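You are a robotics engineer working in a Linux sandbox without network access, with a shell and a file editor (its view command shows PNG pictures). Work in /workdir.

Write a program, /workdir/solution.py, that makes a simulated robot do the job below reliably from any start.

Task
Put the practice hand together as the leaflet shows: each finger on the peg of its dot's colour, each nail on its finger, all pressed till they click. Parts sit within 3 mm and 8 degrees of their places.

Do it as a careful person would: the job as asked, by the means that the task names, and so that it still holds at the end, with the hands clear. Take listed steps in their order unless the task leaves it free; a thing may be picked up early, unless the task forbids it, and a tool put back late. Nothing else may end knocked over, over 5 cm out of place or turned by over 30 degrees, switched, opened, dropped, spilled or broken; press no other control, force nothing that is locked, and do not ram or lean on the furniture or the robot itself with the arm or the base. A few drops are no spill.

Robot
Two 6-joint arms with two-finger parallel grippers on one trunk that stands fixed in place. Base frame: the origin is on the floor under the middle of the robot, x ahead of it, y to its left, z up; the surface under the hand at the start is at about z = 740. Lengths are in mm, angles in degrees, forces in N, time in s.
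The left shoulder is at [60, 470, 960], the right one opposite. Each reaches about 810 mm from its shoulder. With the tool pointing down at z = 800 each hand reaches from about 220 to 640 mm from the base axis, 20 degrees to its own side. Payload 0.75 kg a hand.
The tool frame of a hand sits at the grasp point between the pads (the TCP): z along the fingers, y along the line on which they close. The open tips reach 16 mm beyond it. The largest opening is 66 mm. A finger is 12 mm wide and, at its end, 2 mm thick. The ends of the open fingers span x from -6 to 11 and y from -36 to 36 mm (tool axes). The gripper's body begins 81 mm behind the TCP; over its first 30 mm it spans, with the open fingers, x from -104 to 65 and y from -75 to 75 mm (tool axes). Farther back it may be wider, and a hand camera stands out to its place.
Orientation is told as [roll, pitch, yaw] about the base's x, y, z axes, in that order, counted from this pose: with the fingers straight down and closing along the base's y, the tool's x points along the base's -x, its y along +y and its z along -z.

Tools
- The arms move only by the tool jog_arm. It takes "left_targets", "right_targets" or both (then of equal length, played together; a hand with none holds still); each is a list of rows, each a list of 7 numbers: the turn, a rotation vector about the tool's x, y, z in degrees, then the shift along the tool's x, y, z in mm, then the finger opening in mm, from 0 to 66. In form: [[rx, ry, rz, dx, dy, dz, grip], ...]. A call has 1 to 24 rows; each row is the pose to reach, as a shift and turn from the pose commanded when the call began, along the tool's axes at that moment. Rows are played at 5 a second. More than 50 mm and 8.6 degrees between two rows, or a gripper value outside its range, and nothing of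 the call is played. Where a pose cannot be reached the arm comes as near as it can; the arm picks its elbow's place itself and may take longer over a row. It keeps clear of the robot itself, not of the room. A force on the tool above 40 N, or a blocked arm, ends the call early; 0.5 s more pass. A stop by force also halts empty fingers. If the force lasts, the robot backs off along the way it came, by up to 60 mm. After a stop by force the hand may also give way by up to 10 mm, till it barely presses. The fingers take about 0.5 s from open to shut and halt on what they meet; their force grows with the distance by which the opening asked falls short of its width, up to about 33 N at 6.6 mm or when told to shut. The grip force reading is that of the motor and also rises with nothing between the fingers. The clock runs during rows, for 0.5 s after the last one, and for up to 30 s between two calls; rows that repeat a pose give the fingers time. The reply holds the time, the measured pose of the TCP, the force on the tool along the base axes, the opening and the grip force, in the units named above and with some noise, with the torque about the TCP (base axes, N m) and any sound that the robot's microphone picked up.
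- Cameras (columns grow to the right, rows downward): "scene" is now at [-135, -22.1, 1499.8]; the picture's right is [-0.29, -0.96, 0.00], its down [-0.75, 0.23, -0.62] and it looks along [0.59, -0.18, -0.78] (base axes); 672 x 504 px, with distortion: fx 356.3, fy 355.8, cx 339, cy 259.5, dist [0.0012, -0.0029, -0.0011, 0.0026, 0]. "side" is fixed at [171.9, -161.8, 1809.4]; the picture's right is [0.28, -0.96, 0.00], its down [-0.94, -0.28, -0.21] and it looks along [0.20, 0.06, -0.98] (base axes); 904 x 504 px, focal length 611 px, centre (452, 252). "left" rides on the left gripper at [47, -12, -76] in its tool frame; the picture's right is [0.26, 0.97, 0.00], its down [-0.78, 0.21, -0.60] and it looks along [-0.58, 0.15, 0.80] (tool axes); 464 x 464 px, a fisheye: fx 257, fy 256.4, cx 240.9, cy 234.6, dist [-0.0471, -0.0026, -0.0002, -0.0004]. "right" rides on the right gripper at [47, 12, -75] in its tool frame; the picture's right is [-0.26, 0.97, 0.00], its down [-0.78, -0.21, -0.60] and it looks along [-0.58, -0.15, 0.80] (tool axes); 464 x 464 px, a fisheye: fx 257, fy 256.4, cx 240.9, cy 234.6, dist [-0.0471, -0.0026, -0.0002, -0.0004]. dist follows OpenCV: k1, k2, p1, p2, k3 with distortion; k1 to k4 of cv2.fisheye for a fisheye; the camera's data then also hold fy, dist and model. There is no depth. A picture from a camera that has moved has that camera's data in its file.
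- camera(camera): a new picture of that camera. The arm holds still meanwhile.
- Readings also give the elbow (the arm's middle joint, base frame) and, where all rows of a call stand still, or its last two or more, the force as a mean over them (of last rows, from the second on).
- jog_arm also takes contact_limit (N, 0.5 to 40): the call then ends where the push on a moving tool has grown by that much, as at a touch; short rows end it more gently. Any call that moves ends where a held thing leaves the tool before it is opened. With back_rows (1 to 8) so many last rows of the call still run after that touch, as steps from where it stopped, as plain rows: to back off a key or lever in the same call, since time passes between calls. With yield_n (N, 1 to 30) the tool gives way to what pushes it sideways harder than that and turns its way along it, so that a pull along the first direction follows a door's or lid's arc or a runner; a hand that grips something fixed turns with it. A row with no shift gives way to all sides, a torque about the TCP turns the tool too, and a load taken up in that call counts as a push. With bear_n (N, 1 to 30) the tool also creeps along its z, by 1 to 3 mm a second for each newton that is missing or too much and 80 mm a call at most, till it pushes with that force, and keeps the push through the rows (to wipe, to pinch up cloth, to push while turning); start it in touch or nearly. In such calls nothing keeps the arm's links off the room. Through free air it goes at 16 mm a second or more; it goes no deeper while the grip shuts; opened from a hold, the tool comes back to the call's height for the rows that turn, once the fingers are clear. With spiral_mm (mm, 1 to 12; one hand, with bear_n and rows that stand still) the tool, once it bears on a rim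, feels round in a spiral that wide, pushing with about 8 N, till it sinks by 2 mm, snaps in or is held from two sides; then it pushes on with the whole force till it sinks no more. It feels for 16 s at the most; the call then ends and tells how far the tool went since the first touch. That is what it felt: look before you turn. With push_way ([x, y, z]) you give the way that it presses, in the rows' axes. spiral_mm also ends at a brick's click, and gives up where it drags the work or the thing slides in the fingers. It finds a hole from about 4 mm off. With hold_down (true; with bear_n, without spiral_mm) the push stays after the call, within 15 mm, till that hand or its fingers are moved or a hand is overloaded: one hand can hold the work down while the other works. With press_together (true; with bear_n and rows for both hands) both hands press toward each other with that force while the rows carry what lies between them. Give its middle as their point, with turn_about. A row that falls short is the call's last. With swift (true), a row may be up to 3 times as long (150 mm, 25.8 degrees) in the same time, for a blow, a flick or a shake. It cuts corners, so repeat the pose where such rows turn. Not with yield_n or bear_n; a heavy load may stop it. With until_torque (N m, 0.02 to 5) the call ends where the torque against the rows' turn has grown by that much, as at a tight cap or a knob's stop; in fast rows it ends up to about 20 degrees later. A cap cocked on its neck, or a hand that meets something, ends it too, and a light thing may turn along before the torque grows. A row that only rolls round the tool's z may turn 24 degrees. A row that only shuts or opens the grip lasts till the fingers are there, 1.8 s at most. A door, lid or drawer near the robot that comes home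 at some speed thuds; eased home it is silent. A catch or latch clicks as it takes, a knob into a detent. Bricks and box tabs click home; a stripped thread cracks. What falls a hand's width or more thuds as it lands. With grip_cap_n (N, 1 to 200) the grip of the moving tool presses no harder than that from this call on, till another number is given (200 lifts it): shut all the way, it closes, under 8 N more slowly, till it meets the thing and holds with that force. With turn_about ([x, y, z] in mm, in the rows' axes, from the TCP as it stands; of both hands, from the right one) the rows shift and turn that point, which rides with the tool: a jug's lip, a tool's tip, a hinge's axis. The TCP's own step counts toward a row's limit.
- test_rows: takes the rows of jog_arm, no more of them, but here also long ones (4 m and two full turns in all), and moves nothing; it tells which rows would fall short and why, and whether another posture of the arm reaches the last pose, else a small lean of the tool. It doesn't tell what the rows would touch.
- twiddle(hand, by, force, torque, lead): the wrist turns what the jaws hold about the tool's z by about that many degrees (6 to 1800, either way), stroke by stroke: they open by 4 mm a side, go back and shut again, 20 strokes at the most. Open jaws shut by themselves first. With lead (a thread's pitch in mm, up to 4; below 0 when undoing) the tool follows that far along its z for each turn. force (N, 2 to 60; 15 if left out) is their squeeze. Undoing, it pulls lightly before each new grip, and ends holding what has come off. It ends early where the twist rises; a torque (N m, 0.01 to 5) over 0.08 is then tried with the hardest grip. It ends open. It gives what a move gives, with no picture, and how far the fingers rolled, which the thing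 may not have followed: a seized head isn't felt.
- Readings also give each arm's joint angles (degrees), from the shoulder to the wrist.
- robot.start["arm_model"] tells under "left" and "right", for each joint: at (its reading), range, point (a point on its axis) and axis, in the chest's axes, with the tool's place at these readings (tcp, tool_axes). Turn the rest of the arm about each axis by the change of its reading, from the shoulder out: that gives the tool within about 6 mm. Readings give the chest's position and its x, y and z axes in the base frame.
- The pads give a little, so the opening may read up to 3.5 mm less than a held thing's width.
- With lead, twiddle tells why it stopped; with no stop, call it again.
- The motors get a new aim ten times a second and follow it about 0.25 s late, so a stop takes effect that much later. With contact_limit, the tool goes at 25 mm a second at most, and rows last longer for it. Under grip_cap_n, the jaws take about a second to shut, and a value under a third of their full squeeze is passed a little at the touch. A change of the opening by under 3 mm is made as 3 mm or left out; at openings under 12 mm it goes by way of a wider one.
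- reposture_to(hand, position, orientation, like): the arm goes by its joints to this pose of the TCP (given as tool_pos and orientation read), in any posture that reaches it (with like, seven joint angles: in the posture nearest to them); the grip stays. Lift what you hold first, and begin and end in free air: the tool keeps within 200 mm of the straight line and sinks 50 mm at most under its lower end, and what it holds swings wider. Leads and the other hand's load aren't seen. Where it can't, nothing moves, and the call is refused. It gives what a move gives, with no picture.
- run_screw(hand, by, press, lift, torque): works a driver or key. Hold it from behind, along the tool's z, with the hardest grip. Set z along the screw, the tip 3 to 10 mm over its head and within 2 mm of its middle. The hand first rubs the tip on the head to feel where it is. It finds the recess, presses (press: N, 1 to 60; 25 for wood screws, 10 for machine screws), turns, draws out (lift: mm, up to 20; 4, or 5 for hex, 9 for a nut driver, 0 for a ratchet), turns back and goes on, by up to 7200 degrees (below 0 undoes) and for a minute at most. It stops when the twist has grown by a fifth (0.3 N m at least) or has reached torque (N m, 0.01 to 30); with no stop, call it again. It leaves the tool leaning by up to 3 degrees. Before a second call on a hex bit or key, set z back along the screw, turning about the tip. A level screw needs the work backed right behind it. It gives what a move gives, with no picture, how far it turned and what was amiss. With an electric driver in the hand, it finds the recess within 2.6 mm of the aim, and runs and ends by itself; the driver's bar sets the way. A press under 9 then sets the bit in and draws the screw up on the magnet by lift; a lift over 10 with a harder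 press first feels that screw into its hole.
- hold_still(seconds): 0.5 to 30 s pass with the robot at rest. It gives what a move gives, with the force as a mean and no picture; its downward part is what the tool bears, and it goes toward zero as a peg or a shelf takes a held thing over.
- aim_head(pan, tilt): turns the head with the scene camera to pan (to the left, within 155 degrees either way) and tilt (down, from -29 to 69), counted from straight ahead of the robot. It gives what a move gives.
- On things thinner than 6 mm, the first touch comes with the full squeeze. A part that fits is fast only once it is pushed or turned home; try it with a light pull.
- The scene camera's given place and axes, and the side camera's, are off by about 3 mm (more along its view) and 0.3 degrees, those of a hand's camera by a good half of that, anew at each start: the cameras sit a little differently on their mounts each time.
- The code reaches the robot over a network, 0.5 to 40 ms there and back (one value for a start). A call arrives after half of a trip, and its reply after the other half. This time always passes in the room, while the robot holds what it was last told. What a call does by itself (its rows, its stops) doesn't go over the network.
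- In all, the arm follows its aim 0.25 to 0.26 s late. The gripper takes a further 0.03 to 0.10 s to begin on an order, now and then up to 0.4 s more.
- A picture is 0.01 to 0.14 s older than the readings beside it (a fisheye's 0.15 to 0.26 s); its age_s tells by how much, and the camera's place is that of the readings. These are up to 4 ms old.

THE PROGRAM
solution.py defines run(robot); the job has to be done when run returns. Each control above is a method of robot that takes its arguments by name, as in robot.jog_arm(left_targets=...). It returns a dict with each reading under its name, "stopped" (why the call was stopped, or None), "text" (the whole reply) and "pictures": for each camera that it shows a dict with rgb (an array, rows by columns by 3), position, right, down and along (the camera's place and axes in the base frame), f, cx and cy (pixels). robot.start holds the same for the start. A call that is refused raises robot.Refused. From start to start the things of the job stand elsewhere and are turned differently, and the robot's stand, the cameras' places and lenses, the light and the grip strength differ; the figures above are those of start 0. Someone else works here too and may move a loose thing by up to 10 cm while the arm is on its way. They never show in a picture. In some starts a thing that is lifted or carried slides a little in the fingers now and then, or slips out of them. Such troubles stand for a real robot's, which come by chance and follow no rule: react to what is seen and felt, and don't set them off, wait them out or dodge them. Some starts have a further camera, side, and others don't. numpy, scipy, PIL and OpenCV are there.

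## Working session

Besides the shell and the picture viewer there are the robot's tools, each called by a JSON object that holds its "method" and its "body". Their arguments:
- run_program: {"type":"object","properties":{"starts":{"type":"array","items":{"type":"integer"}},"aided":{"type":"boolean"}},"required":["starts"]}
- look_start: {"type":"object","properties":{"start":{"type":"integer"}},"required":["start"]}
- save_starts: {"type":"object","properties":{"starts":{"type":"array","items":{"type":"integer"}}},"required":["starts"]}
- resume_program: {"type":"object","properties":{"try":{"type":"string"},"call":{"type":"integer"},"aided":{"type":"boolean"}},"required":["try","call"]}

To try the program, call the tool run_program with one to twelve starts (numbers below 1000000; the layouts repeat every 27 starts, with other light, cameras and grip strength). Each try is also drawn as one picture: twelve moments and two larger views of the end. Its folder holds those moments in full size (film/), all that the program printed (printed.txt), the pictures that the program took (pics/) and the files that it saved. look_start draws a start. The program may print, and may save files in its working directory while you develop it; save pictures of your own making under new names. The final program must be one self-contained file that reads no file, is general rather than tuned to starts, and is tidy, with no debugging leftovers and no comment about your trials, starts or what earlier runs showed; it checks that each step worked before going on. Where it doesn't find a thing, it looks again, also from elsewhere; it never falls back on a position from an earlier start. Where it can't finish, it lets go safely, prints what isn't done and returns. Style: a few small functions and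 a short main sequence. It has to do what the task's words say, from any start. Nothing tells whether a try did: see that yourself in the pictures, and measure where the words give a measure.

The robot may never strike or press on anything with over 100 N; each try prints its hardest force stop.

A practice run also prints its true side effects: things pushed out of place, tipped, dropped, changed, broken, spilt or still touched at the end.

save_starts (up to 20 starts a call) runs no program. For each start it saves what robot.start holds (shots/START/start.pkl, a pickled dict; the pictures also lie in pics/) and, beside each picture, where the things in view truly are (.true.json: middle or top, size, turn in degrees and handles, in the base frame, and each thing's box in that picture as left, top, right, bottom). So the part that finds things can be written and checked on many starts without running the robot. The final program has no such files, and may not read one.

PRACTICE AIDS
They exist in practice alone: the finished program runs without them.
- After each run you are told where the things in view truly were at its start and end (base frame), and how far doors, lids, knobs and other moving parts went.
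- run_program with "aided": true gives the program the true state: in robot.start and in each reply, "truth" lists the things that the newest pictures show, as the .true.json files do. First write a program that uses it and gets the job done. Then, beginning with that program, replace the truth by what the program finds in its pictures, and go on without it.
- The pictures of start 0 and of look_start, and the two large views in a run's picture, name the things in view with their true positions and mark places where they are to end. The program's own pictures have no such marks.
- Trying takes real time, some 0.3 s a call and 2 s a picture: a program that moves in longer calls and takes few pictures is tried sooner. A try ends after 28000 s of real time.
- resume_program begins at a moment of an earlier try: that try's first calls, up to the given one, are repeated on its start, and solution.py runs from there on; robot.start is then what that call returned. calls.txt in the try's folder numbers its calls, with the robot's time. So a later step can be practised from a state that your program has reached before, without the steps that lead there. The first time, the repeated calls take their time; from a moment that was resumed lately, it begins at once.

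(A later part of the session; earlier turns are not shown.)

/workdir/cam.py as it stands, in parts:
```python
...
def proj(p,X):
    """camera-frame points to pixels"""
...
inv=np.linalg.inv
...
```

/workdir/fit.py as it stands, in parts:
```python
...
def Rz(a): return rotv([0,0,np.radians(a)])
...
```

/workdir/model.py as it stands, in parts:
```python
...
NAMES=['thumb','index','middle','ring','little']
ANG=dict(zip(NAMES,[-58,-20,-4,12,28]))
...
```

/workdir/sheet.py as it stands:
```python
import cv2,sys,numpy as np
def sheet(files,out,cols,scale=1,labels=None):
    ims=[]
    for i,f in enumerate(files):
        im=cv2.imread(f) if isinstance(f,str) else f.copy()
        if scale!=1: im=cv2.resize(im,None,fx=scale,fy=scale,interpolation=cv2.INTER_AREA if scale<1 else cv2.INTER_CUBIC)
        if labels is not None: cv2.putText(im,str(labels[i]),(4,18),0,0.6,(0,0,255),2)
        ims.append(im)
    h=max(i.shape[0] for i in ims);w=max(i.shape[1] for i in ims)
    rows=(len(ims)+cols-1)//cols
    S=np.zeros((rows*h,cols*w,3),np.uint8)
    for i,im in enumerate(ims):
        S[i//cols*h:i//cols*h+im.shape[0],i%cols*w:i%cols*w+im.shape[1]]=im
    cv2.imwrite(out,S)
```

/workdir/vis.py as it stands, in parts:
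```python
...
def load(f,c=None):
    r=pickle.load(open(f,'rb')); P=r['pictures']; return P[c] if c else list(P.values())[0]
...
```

View /workdir/start0/pics/000_scene.png

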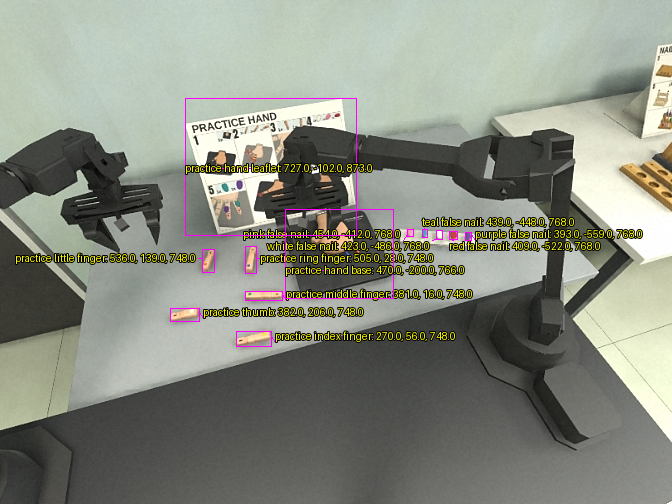

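```bash
cd /workdir; cat ba_jaw2.py; cat ba_fin.py; ls view; ls runs/009_start12 runs/009_start12/* | head -40; cat shots/0/pics/000_scene.true.json 2>/dev/null | head -c 2500; ls shots/0/pics
```

```text
from model import *
import pickle
np.set_printoptions(precision=2,suppress=True,linewidth=200)
P=pickle.load(open('ba_jaw.pkl','rb'));views=[]
def add(p,l,arm,g):
    M=inv(campose(p))@toolpose(l,arm);views.append(dict(p=p,M=M,M0=M,key=round(l[arm+'_gripper_width']),W=[.5]*3+[1e5]*3,arm=arm,g=g))
for s in range(30):
    d=pickle.load(open(f'shots/{s}/start.pkl','rb'))
    for a in('left','right'): add(d['pictures'][a],d,a,'start')
for s in (12,20):
    for e in pickle.load(open(f'runs/009_start{s}/log.pkl','rb'))['log']:
        if e['tag']=='jaw' and e['last'][e['arm']+'_gripper_width']>5: add(e['pic'],e['last'],e['arm'],s)
b=lambda P,v:jawp(P,v['key'])
for v in views: v['M'],v['i']=fitpose(v['p'],b(P,v),v['M'],sig=(2,2,2,.002,.002,.002),radii=(14,10,6,3,2))
for it in range(4):
    D=np.array([(inv(v['M0'])@v['M'])[:3,3] for v in views if v['g']=='start']);m=np.median(D,0);print(m,D.std(0),np.median(D[::2],0),np.median(D[1::2],0))
    for i in range(14): P[f'x{i}']+=m[0];P[f'z{i}']+=m[2]
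    for v in views: v['M']=v['M']@twist([-m[0],0,-m[2],0,0,0])
    if it<3: bundle(views,b,P,[k for k in P if k not in('z0','z1','z2','z3')],iters=3,rad=2,verbose=False)
print(np.array([[P[f'{a}{i}'] for a in 'xyz'] for i in range(14)]).round(1).tolist())
print(np.array([np.median(np.abs(v['r'])) for v in views]))
for v in views[60:]: print(v['g'],v['arm'],v['key'],(inv(v['M0'])@v['M'])[:3,3],end=' | ')
pickle.dump(P,open('ba_jaw2.pkl','wb'))
from model import *
import pickle,time
from sheet import sheet
np.set_printoptions(precision=2,suppress=True,linewidth=200)
views=[];P=dict(FIN)
for s in (12,20):
    D=pickle.load(open(f'runs/009_start{s}/log.pkl','rb'))
    for e in D['log']:
        n=e['tag']
        if n not in NAMES or (s==20 and n=='ring'): continue
        t=[t for t in D['start']['truth'] if n in t['name']][0]
        B=T(Rz(t['yaw']+90+ANG[n]),[*t['centre'][:2],740])@T(np.eye(3),[P[n+'L']/2,0,0])
        p=e['pic'];M=inv(campose(p))@B;G=gripper(p,e['last'],e['arm']);pcs=finger(P,n)
        try:
            M=shiftsearch(p,pcs,M,G);M,info=fitpose(p,pcs,M,G,sig=(5,5,3,.03,.03,.06),radii=(8,5,3,2))
        except ValueError: continue
        if info['inl']>70 and info['inl']>.55*info['all']: views.append(dict(p=p,M=M,others=G,s=s,key=n,B=B,e=e,info=info))
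print([sum(v['key']==n for v in views) for n in NAMES])
free=[k for k in P if not k.endswith('L') and k!='bed']
b=lambda P,v:finger(P,v['key'])
for v in views: v['W']=[1e-2]*3+[300]*3
for rad in(3,2,2):
    sd=bundle(views,b,P,free,iters=4,rad=rad,verbose=rad==2)
print({k:(round(float(P[k]),2),round(float(d)*.3,2)) for k,d in zip(free,sd)})
r=np.concatenate([v['r'] for v in views]);nm=np.concatenate([v['names'] for v in views]);ss=np.concatenate([[v['key']]*len(v['r']) for v in views])
for n in np.unique(nm): print(n,np.array([(np.median(r[(nm==n)&(ss==s)]),np.median(np.abs(r[(nm==n)&(ss==s)]))) for s in NAMES]).ravel())
ims=[]
for v in views[::len(views)//8][:8]:
    c=proj(v['p'],ap(v['M'],[-35,0,10])).astype(int).clip(80,384)
    ims.append(draw(v['p'],[(x,v['M']) for x in b(P,v)]+v['others'],s=3,box=(c[0]-80,c[1]-80,c[0]+80,c[1]+80)))
sheet(ims,'view/a.png',4,1)
for v in views: v['p'].pop('im')
pickle.dump((P,views),open('ba_fin.pkl','wb'))
a.png
b.png
side0.png
side1.png
side2.png
runs/009_start12/calls.txt
runs/009_start12/film.png
runs/009_start12/log.pkl
runs/009_start12/printed.txt
runs/009_start12/solution.py

runs/009_start12:
calls.txt
film
film.png
log.pkl
pics
printed.txt
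solution.py

runs/009_start12/film:
00_0s.png
01_23s.png
02_44s.png
03_67s.png
04_91s.png
05_117s.png
06_145s.png
07_183s.png
08_228s.png
09_284s.png
10_352s.png
11_415s.png

runs/009_start12/pics:
000_left.json
000_left.png
000_right.json
000_right.png
000_scene.json
000_scene.png
000_side.json
000_side.png
007_right.json
007_right.png
{"time_s": 0.0, "things": [{"name": "practice thumb", "centre": [382.0, 206.0, 748.0], "size": [63.0, 50.0, 17.0], "yaw": -125.0, "tilt": 0, "foot_top_z": [740.0, 757.0], "box": [170, 308, 199, 321]}, {"name": "red false nail", "centre": [409.0, -522.0, 768.0], "size": [27.0, 24.0, 11.0], "yaw": -54.0, "tilt": 0, "foot_top_z": [763.0, 774.0], "box": [449, 231, 457, 239]}, {"name": "practice index finger", "centre": [270.0, 56.0, 748.0], "size": [42.0, 77.0, 17.0], "yaw": -163.0, "tilt": 0, "foot_top_z": [740.0, 757.0], "box": [236, 331, 271, 346]}, {"name": "pink false nail", "centre": [454.0, -412.0, 768.0], "size": [19.0, 28.0, 11.0], "yaw": -92.0, "tilt": 0, "foot_top_z": [763.0, 774.0], "box": [407, 229, 413, 236]}, {"name": "practice middle finger", "centre": [381.0, 16.0, 748.0], "size": [23.0, 89.0, 17.0], "yaw": -10.0, "tilt": 0, "foot_top_z": [740.0, 757.0], "box": [245, 291, 282, 300]}, {"name": "white false nail", "centre": [423.0, -486.0, 768.0], "size": [17.0, 28.0, 11.0], "yaw": -108.0, "tilt": 0, "foot_top_z": [763.0, 774.0], "box": [436, 230, 442, 239]}, {"name": "practice ring finger", "centre": [505.0, 28.0, 748.0], "size": [33.0, 83.0, 17.0], "yaw": 61.0, "tilt": 0, "foot_top_z": [740.0, 757.0], "box": [245, 246, 256, 273]}, {"name": "purple false nail", "centre": [393.0, -559.0, 768.0], "size": [17.0, 29.0, 11.0], "yaw": -124.0, "tilt": 0, "foot_top_z": [763.0, 774.0], "box": [465, 232, 471, 240]}, {"name": "practice little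 finger", "centre": [536.0, 139.0, 748.0], "size": [44.0, 65.0, 17.0], "yaw": 41.0, "tilt": 0, "foot_top_z": [740.0, 757.0], "box": [202, 249, 214, 272]}, {"name": "teal false nail", "centre": [439.0, -448.0, 768.0], "size": [20.0, 27.0, 11.0], "yaw": -140.0, "tilt": 0, "foot_top_z": [763.0, 774.0], "box": [422, 229, 427, 237]}, {"name": "practice hand base", "centre": [470.0, -200.0, 766.0], "size": [250.0, 250.0, 53.0], "yaw": -90.0, "tilt": 0, "foot_top_z": [740.0, 793.0], "box": [285, 209, 393, 298]}, {"name": "practice hand leaflet", "centre": [727.0, -102.0, 873.0], "size": [420.0, 193.0, 265.0], "yaw": -89.0, "tilt": 0, "foot_top_z": [740.0, 1005.0], "box": [185, 98, 356, 235]}]}000_left.json
000_left.png
000_left.true.json
000_right.json
000_right.png
000_right.true.json
000_scene.json
000_scene.png
000_scene.true.json
000_side.json
000_side.png
000_side.true.json
```

```bash
cd /workdir; cat > an8.py <<'E'
import pickle,json,glob,numpy as np
from model import *
np.set_printoptions(precision=0,suppress=True,linewidth=220)
PEG=dict(thumb=(23.85,68.17),index=(-30.32,29.6),middle=(-36.04,2.61),ring=(-34.15,-24.92),little=(-24.62,-50.84))
L=dict(zip(NAMES,[62,76,88,82,66]))
for s in range(27):
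    Tt={}
    for f in glob.glob(f'shots/{s}/pics/*.true.json'):
        for t in json.load(open(f))['things']: Tt[t['name']]=t
    d=pickle.load(open(f'shots/{s}/start.pkl','rb'))
    c=np.array(d['chest position']);A=np.array(d['chest axes'])
    sh=np.array(d['arm_model']['right']['point'][1])@A+c;shl=np.array(d['arm_model']['left']['point'][1])@A+c
    b=np.array(Tt['practice hand base']['centre'][:2]);o=[]
    for n in NAMES:
        u=Rz(ANG[n])[:2,0];p=b+PEG[n]
        o+=[np.linalg.norm(p-sh[:2]),np.linalg.norm(p-u*(L[n]-25)-sh[:2])]
    fs=[]
    for n in NAMES:
        k=[t for t in Tt.values() if n in t['name']]
        if k: p=np.array(k[0]['centre'][:2]);fs.append((int(np.linalg.norm(p-sh[:2])),int(np.linalg.norm(p-shl[:2]))))
    nl=[int(np.linalg.norm(np.array(t['centre'][:2])-sh[:2])) for t in Tt.values() if 'nail' in t['name']]
    print(s,b,Tt['practice hand base']['yaw'],np.array(o),fs,min(nl) if nl else None,max(nl) if nl else None)
print(d['arm_model']['right']);print(d['pictures']['right']['position'],d['pictures']['right']['right'])
E
python3 an8.py
```

```text
0 [ 470. -200.] -90.0 [550. 555. 484. 459. 463. 417. 449. 396. 443. 402.] [(748, 416), (566, 464), (582, 555), (668, 627), (773, 579)] 344 398
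1 [ 370. -250.] -90.0 [441. 448. 375. 353. 353. 310. 338. 286. 332. 291.] [(649, 369), (620, 681), (736, 419), (695, 630), (571, 598)] 287 391
2 [ 470. -150.] -90.0 [582. 590. 516. 495. 494. 451. 478. 427. 470. 429.] [(837, 668), (803, 316), (650, 437), (715, 586), (663, 511)] 258 350
3 [ 470. -350.] -90.0 [473. 469. 408. 372. 394. 336. 388. 331. 392. 353.] [(548, 788), (804, 612), (605, 507), (530, 635), (651, 721)] 445 528
4 [ 420. -200.] -90.0 [512. 519. 446. 424. 424. 381. 408. 357. 401. 360.] [(653, 395), (860, 456), (409, 595), (673, 518), (585, 617)] 222 254
5 [ 470. -300.] -90.0 [495. 494. 429. 396. 412. 358. 403. 347. 403. 363.] [(691, 776), (686, 417), (588, 728), (589, 545), (418, 638)] 402 482
6 [ 470. -300.] -90.0 [495. 494. 429. 397. 412. 358. 403. 347. 403. 363.] [(656, 518), (517, 665), (644, 788), (616, 693), (416, 610)] 291 310
7 [ 470. -200.] -90.0 [550. 555. 484. 459. 463. 417. 449. 396. 443. 402.] [(527, 550), (704, 367), (574, 593), (803, 590), (850, 462)] 400 493
8 [ 420. -200.] -90.0 [512. 519. 446. 424. 424. 381. 408. 357. 401. 360.] [(632, 618), (734, 392), (540, 529), (750, 515), (608, 468)] 269 343
9 [ 420. -150.] -90.0 [546. 556. 480. 463. 457. 418. 440. 391. 430. 390.] [(706, 545), (836, 336), (623, 428), (743, 294), (621, 515)] 280 299
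10 [ 420. -300.] -90.0 [452. 453. 385. 356. 367. 315. 357. 301. 356. 315.] [(569, 670), (753, 670), (619, 539), (599, 772), (732, 464)] 266 367
11 [ 420. -250.] -90.0 [480. 485. 414. 388. 393. 346. 380. 326. 376. 335.] [(667, 527), (800, 425), (542, 460), (720, 606), (643, 692)] 407 422
12 [ 420. -200.] -90.0 [512. 519. 446. 424. 423. 381. 408. 357. 401. 360.] [(675, 578), (749, 376), (517, 487), (620, 388), (591, 512)] 232 274
13 [ 420. -250.] -90.0 [480. 485. 414. 388. 393. 346. 380. 326. 376. 335.] [(603, 674), (709, 570), (475, 525), (731, 371), (694, 490)] 430 454
14 [ 520. -250.] -90.0 [563. 564. 497. 466. 479. 427. 469. 413. 467. 427.] [(669, 414), (772, 547), (636, 673), (592, 523), (399, 700)] 488 581
15 [ 420. -200.] -90.0 [512. 519. 446. 424. 423. 381. 408. 357. 401. 360.] [(707, 434), (588, 500), (642, 598), (474, 522), (743, 534)] 359 424
16 [ 420. -300.] -90.0 [452. 453. 385. 356. 367. 316. 357. 301. 356. 316.] [(461, 547), (738, 397), (696, 594), (601, 504), (527, 628)] 294 335
17 [ 470. -200.] -90.0 [550. 555. 484. 459. 463. 417. 449. 396. 444. 403.] [(683, 672), (735, 537), (523, 553), (642, 452), (784, 399)] 313 365
18 [ 420. -300.] -90.0 [452. 453. 385. 356. 367. 316. 357. 301. 356. 316.] [(634, 625), (601, 536), (526, 682), (524, 490), (472, 652)] 237 292Traceback (most recent call last):
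  File "/workdir/an8.py", line 13, in <module>
    b=np.array(Tt['practice hand base']['centre'][:2]);o=[]
               ~~^^^^^^^^^^^^^^^^^^^^^^
KeyError: 'practice hand base'
```

```bash
cd /workdir; sed -i "s/    b=np.array(Tt/    if 'practice hand base' not in Tt: print(s,'nobase');continue\n    b=np.array(Tt/; s/for s in range(27)/for s in range(19,30)/" an8.py; python3 an8.py
```

```text
19 nobase
20 [ 420. -350.] -90.0 [427. 425. 362. 328. 346. 290. 339. 283. 342. 303.] [(554, 684), (631, 589), (438, 696), (450, 591), (578, 422)] 266 367
21 [ 420. -150.] -90.0 [546. 556. 481. 463. 457. 419. 440. 391. 430. 390.] [(620, 534), (688, 632), (517, 494), (786, 266), (751, 368)] 387 450
22 [ 520. -250.] -90.0 [563. 564. 497. 466. 479. 427. 469. 413. 467. 427.] [(648, 540), (800, 620), (553, 649), (721, 370), (678, 694)] 294 319
23 [ 420. -250.] -90.0 [480. 485. 414. 388. 393. 346. 380. 326. 376. 335.] [(629, 474), (670, 567), (512, 587), (604, 405), (625, 681)] 407 445
24 [ 470. -300.] -90.0 [495. 494. 429. 397. 412. 358. 403. 347. 404. 363.] [(637, 582), (519, 654), (440, 608), (774, 478), (629, 704)] 490 510
25 [ 470. -300.] -90.0 [495. 494. 429. 397. 412. 358. 403. 347. 404. 363.] [(657, 466), (787, 505), (448, 637), (602, 583), (564, 691)] 438 484
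26 [ 470. -200.] -90.0 [550. 555. 484. 459. 463. 417. 449. 396. 443. 402.] [(560, 533), (702, 376), (546, 474), (834, 409), (665, 624)] 249 340
27 [ 470. -200.] -90.0 [550. 555. 484. 459. 463. 417. 449. 396. 443. 402.] [(748, 416), (566, 464), (582, 555), (668, 627), (773, 579)] 344 398
28 [ 370. -250.] -90.0 [441. 448. 375. 354. 353. 310. 338. 287. 332. 291.] [(650, 368), (620, 680), (736, 419), (696, 630), (571, 598)] 287 391
29 [ 470. -150.] -90.0 [582. 590. 516. 495. 494. 451. 478. 427. 470. 429.] [(837, 668), (803, 316), (650, 437), (715, 586), (663, 511)] 258 349
{'at': [53.47, 23.68, 0.0, 72.19, -0.02, 85.07, 53.18], 'range': [[-175.0, 175.0], [-104.0, 70.0], [0.0, 0.0], [2.0, 178.0], [-175.0, 175.0], [-105.0, 126.0], [-175.0, 175.0]], 'point': [[60.0, -470.0, -48.0], [60.0, -470.0, 0.0], [60.0, -470.0, 0.0], [164.2, -329.4, 250.8], [282.6, -169.5, 230.4], [341.8, -89.6, 220.1], [340.8, -91.0, 115.4]], 'axis': [[0.0, 0.0, 1.0], [-0.8035, 0.5953, 0.0], [0.0, 0.0, 0.0], [-0.8035, 0.5953, 0.0], [0.5922, 0.7993, -0.1023], [-0.8035, 0.5953, -0.0003], [-0.0095, -0.0133, -0.9999]], 'slides': [False, False, False, False, False, False, False], 'tcp': [340.0, -92.2, 20.4], 'tool_axes': [[-1.0, -0.0042, 0.0088], [-0.0044, 0.9999, -0.0133], [-0.0087, -0.0133, -0.9999]]}
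[ 294.  -79. 1056.] [ 0.  1. -0.]
```

```bash
cd /workdir; mkdir -p old; mv an*.py ba_*.py old/ 2>/dev/null; cat > a_geo.py <<'E'
"""Put the practice hand together: five fingers on their pegs, then five nails.

Poses are 4 x 4 matrices, lengths mm, angles degrees. Things are found by
fitting their outlines to the hand cameras' pictures.
"""
import itertools

import cv2
import numpy as np
from numpy.linalg import inv, norm
from scipy.optimize import least_squares
from scipy.spatial.transform import Rotation

TABLE = 740.0
PLATE = 14.0
PAD_X, TIP_Z = 3.3, 16.3
DOWN = np.diag([-1.0, 1.0, -1.0, 1.0])


class Trouble(Exception):
    """A step did not work."""


# ---------------------------------------------------------------- geometry

def twist(x=0, y=0, z=0, rx=0, ry=0, rz=0):
    pose = np.eye(4)
    pose[:3, :3] = cv2.Rodrigues(np.radians([rx, ry, rz]))[0]
    pose[:3, 3] = x, y, z
    return pose


def untwist(pose):
    return np.r_[pose[:3, 3], Rotation.from_matrix(pose[:3, :3]).as_rotvec(degrees=True)]


def place(pose, points):
    return np.asarray(points, float) @ pose[:3, :3].T + pose[:3, 3]


def frame(axes, origin):
    pose = np.eye(4)
    u, _, v = np.linalg.svd(np.array(axes, float).T)
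    pose[:3, :3], pose[:3, 3] = u @ v, origin
    return pose


def unit(v):
    return v / np.maximum(norm(v, axis=-1, keepdims=True), 1e-12)


def heading(pose):
    return np.degrees(np.arctan2(pose[1, 0], pose[0, 0]))


def wrap(angle):
    return (angle + 180) % 360 - 180


# ------------------------------------------------------------------ shapes

GREY, SKIN = np.ones(3) / 3, np.array([1, 0, -1.0])

# length, half widths (root, nail bed, tip), peg on the plate (x, y, turn), peg colour, dot colour
FINGERS = {
    "thumb": (62, (9.99, 9.19, 8.78), (23.85, 68.17, -58), GREY, (-.7, 0, 1)),
    "index": (76, (8.72, 7.92, 7.32), (-30.32, 29.60, -20), (.5, .5, -1), (0, .7, -1)),
    "middle": (88, (8.75, 7.98, 7.40), (-36.04, 2.61, -4), (-.7, 1, -.3), (-1, .6, 0)),
    "ring": (82, (8.64, 7.95, 7.34), (-34.15, -24.92, 12), (-1, 0, 1), (-1, 0, .7)),
    "little": (66, (7.67, 7.02, 6.24), (-24.62, -50.84, 28), (1, -.4, -.6), (.7, -.6, -.6)),
}
# its finger, half width, colour
NAILS = {
    "white": ("middle", 8.04, 2 * GREY),
    "pink": ("index", 7.99, (1, -1, 0)),
    "red": ("thumb", 9.39, (1, -.7, -.5)),
    "teal": ("little", 6.78, (-1, .5, .5)),
    "purple": ("ring", 7.66, (.2, -1, .7)),
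}
ROOT_TO_PEG, TIP_TO_SLOT, BED, PEG_HEIGHT = 13.0, 11.66, 11.33, 7.2


class Piece:
    """A convex body. Its edge is sought where `colour` falls off; it hides pieces of no higher layer."""

    def __init__(self, corners, colour=None, layer=1.0):
        self.corners = np.vstack(corners).astype(float)
        self.colour = None if colour is None else np.array(colour, np.float32)
        self.layer = layer

    def moved(self, pose, lift=0):
        return Piece([place(pose, self.corners)], self.colour, self.layer + lift)


def at_height(outline, z):
    return np.c_[outline, np.full(len(outline), z)]


def across(x, section):
    return np.c_[np.zeros(len(section)) + x, section]


def oblong(a, b, z, radius=0):
    t = np.linspace(0, np.pi / 2, 6 if radius else 1)
    corner = np.c_[a - radius + radius * np.cos(t), b - radius + radius * np.sin(t)]
    return at_height(np.vstack([corner * s for s in itertools.product((1, -1), repeat=2)]), z)


def oval(a, b, power=2):
    t = np.arange(32) * np.pi / 16
    circle = np.c_[np.cos(t), np.sin(t)]
    return np.sign(circle) * np.abs(circle) ** (2 / power) * (a, b)


def peg_pose(name):
    x, y, turn = FINGERS[name][2]
    return twist(x, y, rz=turn)


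def base_shape():
    """Origin: the middle of the plate's top; x towards the wrist."""
    palm = []
    for x, y, z, a, b, skew, bow in [
            (-19.2, -6.5, 7.8, 39.1, 5.1, 1.1, 9.8), (-9.8, -8.7, 8.0, 42.1, 13.5, 2.5, 2.6),
            (-7.8, -8.9, 8.1, 42.4, 17.2, 2.6, 3.6), (16.0, -8.2, 8.9, 44.7, 19.7, -1.0, -2.1),
            (40.4, -8.1, 10.1, 43.8, 21.1, 0.0, -4.9), (67.1, -6.7, 12.0, 39.5, 21.2, -1.5, -2.5),
            (91.1, -4.1, 14.1, 28.1, 20.4, 1.0, -0.3)]:
        u, v = oval(1, b, 3.36).T
        palm.append(np.c_[x - skew * u + bow * u * u, y + a * u, np.maximum(z + v, 0)])
    wrist = oval(29.0, 19.2, 2.62) + (-4.2, 17.5)
    stump = [place(twist(x, y, z, rz=turn), across(0, oval(a, b, 3.53))) for x, y, z, a, b, turn in
             [(32.9, 53.5, 8.8, 10.5, 8.3, -58), (52.7, 19.3, 13.8, 21.9, 11.2, -46.3)]]
    pegs = [Piece([oblong(10.7, 2.64, 0), oblong(10.7, 2.64, PEG_HEIGHT)], FINGERS[n][3]).moved(peg_pose(n))
            for n in FINGERS]
    return [Piece([oblong(125, 125, 0, 17.8), oblong(125, 125, -12, 17.8)], -GREY, 0),
            Piece(palm, SKIN), Piece(stump, SKIN), Piece([across(75, wrist), across(116, wrist)], SKIN),
            Piece([across(116, wrist * 1.04), across(124, wrist * 1.04)])] + pegs


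def finger_shape(name):
    """Origin: under the root; the tip lies towards -x."""
    length, (root, bed, tip), _, _, dot = FINGERS[name]
    t = np.linspace(-np.pi / 2, np.pi / 2, 13)

    def ring(x, a, height, inset=0):
        return across(x, oval(a - inset, height / 2 - inset, 3.36) + (0, height / 2))

    def plan(k, z):
        end = np.c_[-length + tip * (.954 - (k - .046) * np.cos(t)), tip * k * np.sin(t)]
        return at_height(np.vstack([end, [(22 - length, bed * k), (22 - length, -bed * k)]]), z)

    return [Piece([ring(0, root, 16.73, 1.53), ring(-1.5, root, 16.73), ring(20 - length, bed, 15.21)], SKIN),
            Piece([plan(.6, 0), plan(.9, 1.5), plan(1, 5), plan(1, BED - 1.44), plan(.915, BED)], SKIN),
            Piece([at_height(oval(4, 4) - (11.53, 0), 16.94)], dot, 1.5),
            Piece([oblong(3.49, 1.63, BED) + (TIP_TO_SLOT - length, 0, 0)], -GREY, 1.5)]


def nail_shape(name):
    """Origin: on the underside at the tab; x towards the finger's root."""
    _, half, colour = NAILS[name]
    shell = []
    for x, w, h in [(-19.3, .145, 2.19), (-18.5, .352, 3.35), (-16.2, .627, 4.19), (-11.7, .889, 4.17),
                    (-5.7, .997, 4.07), (.35, 1, 3.95), (5.35, .888, 3.48), (7.35, .676, 3.23), (8.15, .455, 1.96)]:
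        shell += [across(x, oval(w * half, h - 1.54, 1.86)[:17] + (0, 1.54)), [(x, w * half, 0), (x, -w * half, 0)]]
    return [Piece(shell, colour)]


def jaw_shape(width, colour=None):
    """Both jaws, in the tool frame."""
    jaw = np.array([(-1.8, 0, 16.3), (8.4, .1, 16.3), (0, 2, 16.3), (8, 2.6, 16.3), (16.7, 10.3, -19),
                    (17.8, 23.8, -32.8), (-26.9, 7.1, -52.6), (1.4, 50.6, -60.7), (29.2, 23.1, -48.9),
                    (16.3, 44.6, -49.3), (-12.4, 8.4, -76.9), (1.6, 30.7, -77.1), (16.1, 38.4, -64.5),
                    (15.9, 10.4, -33.1)]) + (0, width / 2, 0)
    return [Piece([part * (1, side, 1)], colour, 9) for side in (1, -1) for part in (jaw[:8], jaw[6:])]


def moved(shape, pose, lift=0):
    return [piece.moved(pose, lift) for piece in shape]


E
cat > b_see.py <<'E'
# ------------------------------------------------------------------ seeing

def rim(points):
    """The points of a convex body that make up its outline, in order."""
    rays = unit(points)
    axis = unit(rays.mean(0))
    for _ in range(20):
        widest = rays[(rays @ axis).argmin()]
        if widest @ axis > .1:
            break
        axis = unit(axis + .2 * widest)
    side = unit(np.cross(axis, (.3, .5, .1)))
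    flat = points @ np.array([side, np.cross(axis, side)]).T / np.maximum(points @ axis, 1e-3)[:, None]
    return points[cv2.convexHull(flat.astype(np.float32), returnPoints=False)[:, 0]]


def cone(outline):
    """Inward normals of the planes through the camera and an outline's sides."""
    normals = unit(np.cross(outline, np.roll(outline, -1, 0)))
    return normals * np.sign((normals @ outline.mean(0)).sum())


class View:
    """A picture, the pose of its camera, and what is known to stand in its way."""

    def __init__(self, picture):
        self.pose = frame([picture[k] for k in ("right", "down", "along")], picture["position"])
        self.focal = np.array([picture["f"], picture.get("fy", picture["f"])])
        self.centre = np.array([picture["cx"], picture["cy"]])
        self.dist = np.array(picture.get("dist") or [0] * 5, float)
        self.fisheye = picture.get("model") == "fisheye"
        self.hiding = []
        image = picture["rgb"].astype(np.float32)
        some = image[::4, ::4].reshape(-1, 3)
        light = some.mean(1)
        grey = some[(light > 45) & (light < 220) & (np.ptp(some, axis=1) < .25 * light)]
        self.image = image / np.median(grey / grey.mean(1, keepdims=True), 0) if len(grey) > 50 else image

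    def project(self, points):
        """Pixels of points given in the camera's frame."""
        k = self.dist
        if self.fisheye:
            r = norm(points[..., :2], axis=-1, keepdims=True) + 1e-12
            t = np.arctan2(r, points[..., 2:])
            flat = points[..., :2] / r * t * np.polyval([*k[3::-1], 1], t * t)
        else:
            flat = points[..., :2] / points[..., 2:]
            r = (flat * flat).sum(-1, keepdims=True)
            flat = flat * (np.polyval([k[4], k[1], k[0], 1], r) + 2 * flat @ k[[3, 2], None]) + r * k[[3, 2]]
        return flat * self.focal + self.centre

    def pixels(self, points):
        return self.project(place(inv(self.pose), points))

    def look_up(self, pixels, image=None):
        image = self.image if image is None else image
        return cv2.remap(image, pixels.astype(np.float32), None, cv2.INTER_LINEAR)

    def in_sight(self, points, pixels):
        size = self.image.shape[1::-1]
        ahead = unit(points)[..., 2] > (.5 if self.fisheye else .1)
        return ahead & (pixels > 4).all(-1) & (pixels < np.subtract(size, 5)).all(-1)

    def outline(self, shape, pose, gap=3.0):
        """Unhidden points on a shape's outline: own coordinates, pixels, outward normals, colours."""
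        camera = inv(self.pose)
        pieces = moved(shape, camera @ pose) + moved(self.hiding, camera)
        rims = [rim(piece.corners) for piece in pieces]
        cones = [cone(corners) for corners in rims]
        found = [(np.zeros((0, 3)), np.zeros((0, 2)), np.zeros((0, 2)), np.zeros((0, 3)))]
        for k, piece in enumerate(shape):
            if piece.colour is None:
                continue
            a, b = rims[k], np.roll(rims[k], -1, 0)
            arcs = np.arccos(np.clip((unit(a) * unit(b)).sum(1), -1, 1))
            ends = np.cumsum(arcs)
            count = max(8, int(ends[-1] * self.focal[0] / gap))
            along = (np.arange(count) + .5) * ends[-1] / count
            side = np.searchsorted(ends, along)
            left = ends[side] - along
            near_a = np.sin(left) / norm(a[side], axis=1)
            near_b = np.sin(arcs[side] - left) / norm(b[side], axis=1)
            points = a[side] + (near_b / (near_a + near_b))[:, None] * (b - a)[side]
            rays, inward = unit(points), cones[k][side]
            pixels = self.project(points)
            normals = unit(self.project(rays + 1e-3 * np.cross(inward, rays)) - pixels)[:, ::-1] * (1, -1)
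            normals *= np.sign(((self.project(rays - 1e-3 * inward) - pixels) * normals).sum(1))[:, None]
            seen = self.in_sight(points, pixels)
            for m, other in enumerate(pieces):
                if m != k and other.layer >= piece.layer:
                    seen &= (rays @ cones[m].T).min(1) < -(4 if other.layer > 8 else 2) / self.focal[0]
            found.append((place(inv(camera @ pose), points[seen]), pixels[seen], normals[seen],
                          np.tile(piece.colour, (seen.sum(), 1))))
        return [np.vstack(column) for column in zip(*found)]

    def edges(self, pixels, normals, colours, reach):
        """How far out along each normal the nearest clear edge lies, and whether there is one."""
        steps = np.arange(-reach - 1, reach + 1.01, .5)
        line = pixels[:, None] + steps[:, None] * normals[:, None]
        sideways = normals[:, None, ::-1] * (-1, 1)
        value = (sum(self.look_up(line + k * sideways) for k in (-1, 0, 1)) * colours[:, None]).sum(2) / 3
        fall, steps = (value[:, :-4] + value[:, 1:-3] - value[:, 3:-1] - value[:, 4:]) / 3, steps[2:-2]
        rows = np.arange(len(fall))
        best = np.clip((fall * np.exp(-.5 * (steps / reach) ** 2)).argmax(1), 1, len(steps) - 2)
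        for _ in range(2):
            best = np.clip(best + fall[rows[:, None], best[:, None] + (-1, 0, 1)].argmax(1) - 1, 1, len(steps) - 2)
        before, peak, after = (fall[rows, best + k] for k in (-1, 0, 1))
        finer = np.clip(.5 * (before - after) / np.minimum(before - 2 * peak + after, -1e-6), -1, 1)
        return steps[best] + .5 * finer, (peak >= np.maximum(before, after)) & (peak > 5)

    def fit(self, shape, guess, doubt, reaches=(6, 4, 3, 2, 2)):
        """The pose that lays a shape's outline on the picture, and the share of the outline that agrees."""
        pose, camera, firmness = guess, inv(self.pose), np.diag(1 / np.square(doubt))
        nudges = [twist(*row) for row in np.eye(6) * .01]
        for reach in reaches:
            points, pixels, normals, colours = self.outline(shape, pose)
            if len(points) < 12:
                return guess, 0.0
            offsets, clear = self.edges(pixels, normals, colours, reach)

            def misses(trial):
                return (((self.project(place(camera @ trial, points)) - pixels) * normals).sum(1) - offsets)[clear]

            for round_ in range(4):
                miss = misses(pose)
                slope = np.array([misses(pose @ nudge) - miss for nudge in nudges]) / .01
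                weighted = slope / (1 + (miss / max(.4, reach / (3 + 2 * round_))) ** 2)
                pull = weighted @ miss + firmness @ untwist(inv(guess) @ pose)
                pose = pose @ twist(*-np.linalg.solve(weighted @ slope.T + firmness, pull))
        return pose, (np.abs(misses(pose)) < 1).sum() / len(points)

    def search(self, shape, guess, span, turns=(0,), step=1.5):
        """The best of a grid of level poses round a guess."""
        grid = np.arange(-span, span + .1, step)
        shifts = at_height(np.array(list(itertools.product(grid, grid))), 0)
        soft = cv2.GaussianBlur(self.image, (0, 0), 1.5)
        middle = np.vstack([piece.corners for piece in shape]).mean(0)
        best = (-np.inf, guess)
        for turn in turns:
            pose = guess @ twist(*middle, rz=turn) @ twist(*-middle)
            points, _, normals, colours = self.outline(shape, pose, 7)
            if len(points):
                pixels = self.pixels(place(pose, points + shifts[:, None]))
                fall = self.look_up(pixels - 2.5 * normals, soft) - self.look_up(pixels + 2.5 * normals, soft)
                score = np.clip((fall * colours).sum(2), -10, 25).sum(1) / (len(points) + 10)
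                if score.max() > best[0]:
                    best = score.max(), pose @ twist(*shifts[score.argmax()])
        return best[1]


E
cat > c_arm.py <<'E'
# ------------------------------------------------------------------ moving

class Arm:
    """One arm: its kinematics, the errors of its joint readings and the slack of its joints."""

    JOINTS = [0, 1, 3, 4, 5, 6]
    RUN_UP = np.array([.7, 1.0, .7, .8, 1.0, .8])

    def __init__(self, robot, name):
        self.robot, self.name = robot, name
        start, model = robot.start, robot.start["arm_model"][name]
        chest = frame(start["chest axes"], start["chest position"])
        self.zero = np.array(model["at"])[self.JOINTS]
        self.limits = np.array(model["range"])[self.JOINTS].T
        self.points = place(chest, model["point"])[self.JOINTS]
        self.axes = unit(np.array(model["axis"])[self.JOINTS] @ chest[:3, :3].T)
        self.home = chest @ frame(model["tool_axes"], model["tcp"])
        self.shoulder = self.points[1]
        self.read(start)
        self.aim, self.grip = self.q, 66.0
        self.mount = inv(self.forward(self.q)) @ View(start["pictures"][name]).pose
        self.offset, self.lead = np.zeros(6), np.zeros(6)
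        self.slack = np.array([.15, .7, .4, .25, .3, .2])
        self.load = None

    def forward(self, q, slopes=False):
        pose, points, axes = np.eye(4), [], []
        for point, axis, angle in zip(self.points, self.axes, q - self.zero):
            points.append(place(pose, point))
            axes.append(pose[:3, :3] @ axis)
            turn = twist(*point, *axis * angle)
            turn[:3, 3] = place(turn, -point)
            pose = pose @ turn
        pose = pose @ self.home
        if slopes:
            return pose, np.c_[np.radians(np.cross(axes, pose[:3, 3] - points)), axes].T
        return pose

    def solve(self, goal, q=None):
        """Joint angles for a pose; without a first guess, those of the elbow-up posture."""
        if q is None:
            wrist = place(goal, (0, 0, -200)) - self.shoulder
            bearing = np.degrees(np.arctan2(wrist[1], wrist[0])) * self.axes[0, 2]
            q = np.array([bearing, 20, 80, 0, 80, wrap(bearing - heading(goal @ DOWN) * self.axes[0, 2])])
        scale = np.array([1, 1, 1, 3.5, 3.5, 3.5])
        for _ in range(40):
            pose, slope = self.forward(q, True)
            error = np.r_[goal[:3, 3] - pose[:3, 3], untwist(goal @ inv(pose))[3:]] * scale
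            if norm(error) < 1e-3:
                break
            slope = slope * scale[:, None]
            step = np.linalg.solve(slope.T @ slope + 1e-3 * np.eye(6), slope.T @ error)
            q = q + step * min(1, 20 / np.abs(step).max())
        return q

    def read(self, reply):
        self.reply = reply
        pose = twist(*reply[self.name + "_tool_pos"])
        pose[:3, :3] = Rotation.from_euler("xyz", reply[self.name + "_orientation"], degrees=True).as_matrix()
        self.q = self.solve(pose @ DOWN, np.array(reply[self.name + "_joint angles"])[self.JOINTS])
        self.width = reply[self.name + "_gripper_width"]
        self.force = np.array(reply[self.name + "_force"])

    @property
    def pose(self):
        return self.forward(self.q + self.offset)

    def play(self, aims, rest=2, **options):
        """Send the motors through these joint angles, the tool going straight from one to the next."""
        path, last = [], self.aim
        for aim in aims:
            a, b = self.forward(last)[:3, 3], self.forward(aim)[:3, 3]
            turn = np.abs(aim - last)[[0, 3, 5]].sum() + abs((aim - last)[[1, 2, 4]].sum())
            count = int(max(norm(b - a) / 40, turn / 8)) + 1
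            for share in np.arange(1, count + 1) / count:
                path.append(self.forward(last + (aim - last) * share))
                path[-1][:3, 3] = a + (b - a) * share
            last = aim
        path += path[-1:] * rest
        origin = self.forward(self.aim)
        for first in range(0, len(path), 24):
            rows = [[*np.roll(untwist(inv(origin) @ pose), 3).tolist(), float(self.grip)]
                    for pose in path[first:first + 24]]
            self.read(self.robot.jog_arm(**{self.name + "_targets": rows}, **options))
            if self.reply["stopped"]:
                self.aim = self.q
                return False
            origin = path[first:first + 24][-1]
        self.aim = last
        return True

    def joints_for(self, goal):
        near = norm(untwist(inv(self.pose) @ goal)) < 25
        return self.solve(goal, self.q + self.offset if near else None) - self.offset

    def move(self, goal, rows=2, rest=2, **options):
        """Go straight to a pose, taking up the slack of each joint first."""
        start, q = self.q, self.joints_for(goal)
        way = np.clip((q - start) / .15, -1, 1)
        lead = self.lead + way * self.slack
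        stages = np.r_[0, 1 - np.linspace(1, 0, rows + 1)[1:] ** 2]
        done = self.play([start + (q - start) * share + lead for share in stages], rest, **options)
        if done:
            self.learn(start)
        return done

    def learn(self, start):
        way = np.sign(self.q - start)
        self.lead = np.where(np.abs(self.q - start) > .4, self.aim - self.q - way * self.slack, self.lead)

    def settle(self, goal):
        """Come down on a pose with every joint turning the same way each time, so that the slack repeats."""
        q = self.joints_for(goal)
        way = np.array([1, 1, -1, 1, -1, 1])
        lead = self.lead + way * self.slack
        back = q - way * (self.RUN_UP + 2 * self.slack)
        if self.play([back + lead] * 2 + [q + lead - way * self.RUN_UP * k for k in (.6, .3, .1, 0)]):
            self.learn(self.q - way)

    def open(self, width, **options):
        self.grip = width
        self.play([self.aim], 3, **options)

    def look(self):
        view = View(self.robot.camera(camera=self.name)["pictures"][self.name])
        view.pose = self.pose @ self.mount
        view.hiding = moved(jaw_shape(self.width), self.pose)
        return view


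E
cat > build.sh <<'E'
#!/bin/bash
# usage: build.sh files...  (core parts first)
cat a_geo.py b_see.py c_arm.py "$@" > solution.py
python3 -c "import ast;ast.parse(open('solution.py').read())"
E
chmod +x build.sh; ./build.sh; cat > t1.py <<'E'
from solution import *
import pickle,time
np.set_printoptions(precision=2,suppress=True,linewidth=200)
class R: start=pickle.load(open('shots/3/start.pkl','rb'))
rng=np.random.default_rng(0)
for n in('right','left'):
    A=Arm(R,n);print(A.q,A.zero,A.axes[0],untwist(A.mount),R.start['pictures'][n]['position'],R.start['pictures'][n]['right'])
    bad=0;t=time.time()
    for i in range(200):
        G=twist(rng.uniform(250,600),rng.uniform(-500,100)*(1 if n=='right' else -1),rng.uniform(760,900),rz=rng.uniform(-180,180))@twist(rx=rng.uniform(-15,15),ry=rng.uniform(-45,45))@DOWN
        if norm(place(G,(0,0,-200))-A.shoulder)>595: continue
        q=A.solve(G);e=norm(untwist(inv(A.forward(q))@G))
        if e>.01 or (q<A.limits[0]).any() or (q>A.limits[1]).any(): print(q,e)
    print(time.time()-t)
    for P in [(450,-200),(300,-400),(500,-80)]:
        G=twist(P[0],P[1]*(1 if n=='right' else -1),780)@DOWN;print(A.solve(G),A.solve(twist(z=-10)@G)-A.solve(G))
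import cam
for k,p in R.start['pictures'].items():
    v=View(p);X=rng.normal(size=(5,3))*.4+[0,0,1];print(k,np.abs(v.project(X)-cam.proj(p,X)).max(),v.image.dtype)
E
python3 t1.py
```

```text
Traceback (most recent call last):
  File "/workdir/t1.py", line 7, in <module>
    A=Arm(R,n);print(A.q,A.zero,A.axes[0],untwist(A.mount),R.start['pictures'][n]['position'],R.start['pictures'][n]['right'])
  File "/workdir/solution.py", line 351, in __init__
    self.mount = inv(self.forward(self.q)) @ View(start["pictures"][name]).pose
                                             ~~~~^^^^^^^^^^^^^^^^^^^^^^^^^
  File "/workdir/solution.py", line 210, in __init__
    self.dist = np.array(picture.get("dist") or [0] * 5, float)
                         ^^^^^^^^^^^^^^^^^^^^^^^^^^^^^^
ValueError: The truth value of an array with more than one element is ambiguous. Use a.any() or a.all()
```

```bash
cd /workdir; python3 - <<'E'
import pickle
d=pickle.load(open('shots/3/start.pkl','rb'))
for k,p in d['pictures'].items(): print(k,{a:b for a,b in p.items() if a!='rgb'})
E
sed -i 's/self.dist = np.array(picture.get("dist") or \[0\] \* 5, float)/self.dist = np.array(picture.get("dist", np.zeros(5)), float)/' b_see.py; ./build.sh; python3 t1.py
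```

```text
scene {'position': array([-135.6,   -9.5, 1495.7]), 'right': array([-0.1328, -0.9911,  0.    ]), 'down': array([-0.8119,  0.1088, -0.5736]), 'along': array([ 0.5685, -0.0762, -0.8191]), 'f': 353.8, 'cx': 339.0, 'cy': 259.5, 'fy': 353.3, 'dist': array([ 0.0012, -0.0029, -0.0011,  0.0026,  0.    ]), 'model': 'radial', 'age_s': 0.036}
right {'position': array([ 347. , -247.3, 1111.5]), 'right': array([ 0.2525,  0.9676, -0.0103]), 'down': array([ 0.7837, -0.1982,  0.5887]), 'along': array([ 0.5675, -0.1567, -0.8083]), 'f': 257.0, 'cx': 240.9, 'cy': 234.6, 'fy': 256.4, 'dist': array([-0.0471, -0.0026, -0.0002, -0.0004]), 'model': 'fisheye', 'age_s': 0.214}
left {'position': array([ 236.8,   48.2, 1129.2]), 'right': array([-0.2532,  0.9672,  0.0184]), 'down': array([0.7806, 0.193 , 0.5945]), 'along': array([ 0.5715,  0.1649, -0.8039]), 'f': 257.0, 'cx': 240.9, 'cy': 234.6, 'fy': 256.4, 'dist': array([-0.0471, -0.0026, -0.0002, -0.0004]), 'model': 'fisheye', 'age_s': 0.227}
side {'position': array([  96.6, -148.1, 1841.6]), 'right': array([-0.1167, -0.9932,  0.    ]), 'down': array([-0.9532,  0.112 , -0.2807]), 'along': array([ 0.2788, -0.0328, -0.9598]), 'f': 588.4, 'cx': 452.0, 'cy': 252.0, 'age_s': 0.071}
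[32.28  7.19 85.66 -0.03 88.04 32.11] [32.28  7.22 85.66 -0.02 88.02 32.12] [0. 0. 1.] [ 46.3   12.32 -75.65 -25.76 -33.27 100.72] [ 347.  -247.3 1111.5] [ 0.25  0.97 -0.01]
[ 39.2   22.23 126.89 -12.6   17.53 185.97] 9.226722731870012e-06
[   5.55   28.28  104.17   41.25   17.22 -219.6 ] 1.0041280559904994e-06
[ 59.65  21.45 103.85 -17.79  38.01 181.67] 5.819275676777833e-07
[  7.38  40.05  77.23  12.3   93.08 179.58] 3.626788602134318e-07
[ -2.31  20.08 116.19   1.67  34.   176.24] 2.49197235497288e-07
[  55.25   36.29  106.39   32.79    3.85 -203.64] 0.00012364711227401195
0.2343137264251709
[34.69 38.43 87.99  0.03 53.61 34.61] [ 0.    1.16  0.1   0.   -1.25 -0.  ]
[ 16.26   9.91 142.3    0.02  27.84  16.18] [ 0.    2.22  0.12  0.   -2.35 -0.  ]
[41.55 63.23 38.73  0.03 78.08 41.48] [ 0.    0.87  0.2   0.   -1.08 -0.  ]
[61.48 23.   59.24 -0.04 98.76 61.23] [61.47 22.97 59.3  -0.01 98.72 61.19] [ 0.  0. -1.] [ 46.18 -11.58 -75.47 -31.22 -23.9   72.42] [ 236.8   48.2 1129.2] [-0.25  0.97  0.02]
[   5.12   43.04   83.94  -14.09   85.08 -178.77] 3.4435344692635976e-06
[   0.71   38.07  107.12   -9.15   76.17 -177.36] 3.613512022304156e-07
[ 22.41  70.3   39.74   9.77 114.09   4.14] 0.0005375567758332041
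[   9.84   18.03  127.41   71.05    5.5  -237.07] 3.320881308834895e-05
[  63.83   47.11   66.3    -9.41   95.47 -178.81] 3.510220257526601e-06
[  6.62 -19.57 157.35 -44.97  12.51 218.25] 0.00030741208882929675
[  37.51    9.31  122.42   16.08   59.34 -186.98] 1.77069707178364e-07
0.26064014434814453
[34.68 38.42 88.01  0.04 53.59 34.62] [ 0.    1.16  0.1   0.   -1.25 -0.  ]
[ 16.24   9.91 142.3    0.05  27.82  16.17] [ 0.    2.22  0.12  0.   -2.35 -0.  ]
[41.53 63.18 38.82  0.03 78.02 41.49] [ 0.    0.88  0.2   0.   -1.07 -0.  ]
scene 0.0 float32
right 0.0 float32
left 5.684341886080802e-14 float32
side 0.0 float32
```

```bash
cd /workdir; sed -i 's/way = np.array(\[1, 1, -1, 1, -1, 1\])/way = np.array([1, 1, 1, 1, -1, 1])/' c_arm.py
cat > dev.py <<'E'
import pickle, time
np.set_printoptions(precision=2, suppress=True, linewidth=200)
LOG = []
def overlay(view, items, s=2):
    im = cv2.resize(np.clip(view.image, 0, 255).astype(np.uint8)[..., ::-1], None, fx=s, fy=s, interpolation=cv2.INTER_CUBIC)
    for shape, pose in items:
        for u in view.outline(shape, pose)[1]:
            cv2.circle(im, tuple(int(v) for v in ((u + .5) * s - .5) * 16), 12, (0, 255, 255), -1, cv2.LINE_AA, 4)
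    return np.ascontiguousarray(im[::-1, ::-1]) if view.fisheye else im
def snap(tag, view, items=()):
    cv2.imwrite(f'ov_{len(LOG):03d}_{tag}.jpg', overlay(view, items))
    LOG.append(dict(tag=tag, view={**view.__dict__, 'image': view.image.astype(np.float16), 'hiding': [p.__dict__ for p in view.hiding]}, poses=[p for _, p in items]))
def dump():
    pickle.dump(LOG, open('log.pkl', 'wb'))
def truth(robot, name):
    return [t for t in robot.start['truth'] if name in t['name']][0]
def true_finger(robot, n):
    t = truth(robot, n)
    return twist(*t['centre'][:2], TABLE, rz=t['yaw'] + 90 + FINGERS[n][2][2]) @ twist(FINGERS[n][0] / 2)
def say(tag, arm):
    r = arm.reply
    print(tag, 't', r['clock'], 'pose', untwist(arm.pose @ DOWN), 'F', arm.force, 'w', arm.width, 'stop', r['stopped'])
E
cat > x1.py <<'E'
BASE = base_shape()
def calibrate(arm, shape, pose, spots):
    seen = []
    for spot in spots:
        arm.move(pose @ spot @ DOWN)
        view = arm.look()
        guess = view.search(shape, pose, 12, (-8, -4, 0, 4, 8), 2)
        found, share = view.fit(shape, guess, (10, 10, 10, 4, 4, 6), (10, 8, 5, 3, 2, 2))
        snap('cal', view, [(shape, found)])
        print('cal', share, untwist(found))
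        if share > .4:
            seen.append((arm.q, inv(view.pose) @ found))
    def misfit(x):
        thing = twist(x[6], x[7], pose[2, 3], rz=x[8])
        return np.concatenate([x[:6] / 4] + [untwist(inv(thing) @ arm.forward(q + x[:6]) @ arm.mount @ m) / (.5, .5, .5, .15, .15, .15) for q, m in seen])
    best = least_squares(misfit, np.r_[arm.offset, pose[:2, 3], heading(pose)], loss='soft_l1')
    print(best.x, '\n', best.fun[6:].reshape(-1, 6) * (.5, .5, .5, .15, .15, .15))
    arm.offset = best.x[:6]
    return twist(*best.x[6:8], pose[2, 3], rz=best.x[8])

def run(robot):
  try:
    A = Arm(robot, 'right'); Lf = Arm(robot, 'left')
    Lf.move(twist(250, 450, 950) @ DOWN)
    base = twist(*truth(robot, 'base')['centre'][:2], TABLE + PLATE)
    A.move(twist(300, -100, 900) @ DOWN)
    view = A.look(); view.hiding = []
    tool, share = view.fit(jaw_shape(A.width, -GREY), A.pose, (2, 2, 2, .1, .1, .1), (14, 10, 6, 3, 2))
    print('jaw', share, untwist(inv(A.pose) @ tool)); snap('jaw', view, [(jaw_shape(A.width, -GREY), tool)])
    A.mount = inv(tool) @ view.pose
    base = calibrate(A, BASE, base, [twist(-50, 0, 110), twist(-50, -40, 70, rz=35), twist(-20, 60, 70, rz=-55), twist(-70, 10, 70, ry=-12)])
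    n = 'middle'; shape = finger_shape(n); F = true_finger(robot, n)
    GR = twist(-17 + PAD_X, 0, 3 + TIP_Z) @ DOWN
    A.move(twist(z=70) @ F @ GR)
    A.grip = 30
    for h in (30, 16):
        A.settle(twist(z=h) @ F @ GR)
        view = A.look()
        F, share = view.fit(shape, view.search(shape, F, 6, (-4, 0, 4)), (5, 5, 2, 1, 1, 5)); snap('finger', view, [(shape, F)])
        print('finger', share, untwist(F), untwist(true_finger(robot, n)))
    for k in range(4):
        A.settle(twist(z=16) @ F @ GR); print('settle', untwist(inv(twist(z=16) @ F @ GR) @ A.pose), A.lead)
    A.move(F @ GR); print('down', untwist(inv(F @ GR) @ A.pose)); say('down', A)
    A.open(0); say('shut', A); print(untwist(inv(F @ GR) @ A.pose))
    hold = inv(A.pose) @ F
    G = twist(z=15) @ A.pose; A.move(G); print('up', untwist(inv(G) @ A.pose))
    A.move(twist(z=60) @ A.pose)
    view = A.look(); F, share = view.fit(shape, A.pose @ hold, (3, .7, 1.5, 1.5, 3, 1)); snap('held', view, [(shape, F)])
    print('held', share, untwist(inv(A.pose @ hold) @ F)); hold = inv(A.pose) @ F
    seat = peg_pose(n) @ twist(ROOT_TO_PEG)
    A.move(twist(z=60) @ base @ seat @ inv(hold))
    for k in range(4):
        G = twist(z=PEG_HEIGHT + (8 if k == 0 else 3)) @ base @ seat @ inv(hold)
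        A.settle(G)
        view = A.look(); F, share = view.fit(shape, A.pose @ hold, (3, .7, 1.5, 1.5, 3, 1)); hold = inv(A.pose) @ F
        view.hiding += moved(shape, F, 2)
        base, sh2 = view.fit(BASE, base, (2, 2, 1, .2, .2, .4)); snap('hover', view, [(BASE, base)])
        print('hover', share, sh2, 'miss', untwist(inv(G) @ A.pose), 'rel', untwist(inv(base @ seat) @ F), 'base', untwist(base), 'hold', untwist(hold @ DOWN))
    pickle.dump(dict(A={k: v for k, v in A.__dict__.items() if k not in ('robot', 'reply')}, base=base, hold=hold), open('state.pkl', 'wb'))
    A.play([A.aim], 8, bear_n=12); say('bear', A); print(A.reply['text'])
    print('rel', untwist(inv(base @ seat) @ A.pose @ hold))
    A.play([A.aim], 8, bear_n=28); say('bear', A); print(A.reply['text'])
    print('rel', untwist(inv(base @ seat) @ A.pose @ hold))
    view = A.look(); F, share = view.fit(shape, A.pose @ hold, (3, .7, 1.5, 1.5, 3, 1))
    view.hiding += moved(shape, F, 2)
    base, sh2 = view.fit(BASE, base, (2, 2, 1, .2, .2, .4)); snap('pressed', view, [(BASE, base)])
    print('pressed', share, sh2, 'rel', untwist(inv(base @ seat) @ F))
  finally:
    dump()
E
./build.sh dev.py x1.py
```

```text
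(no output)
```

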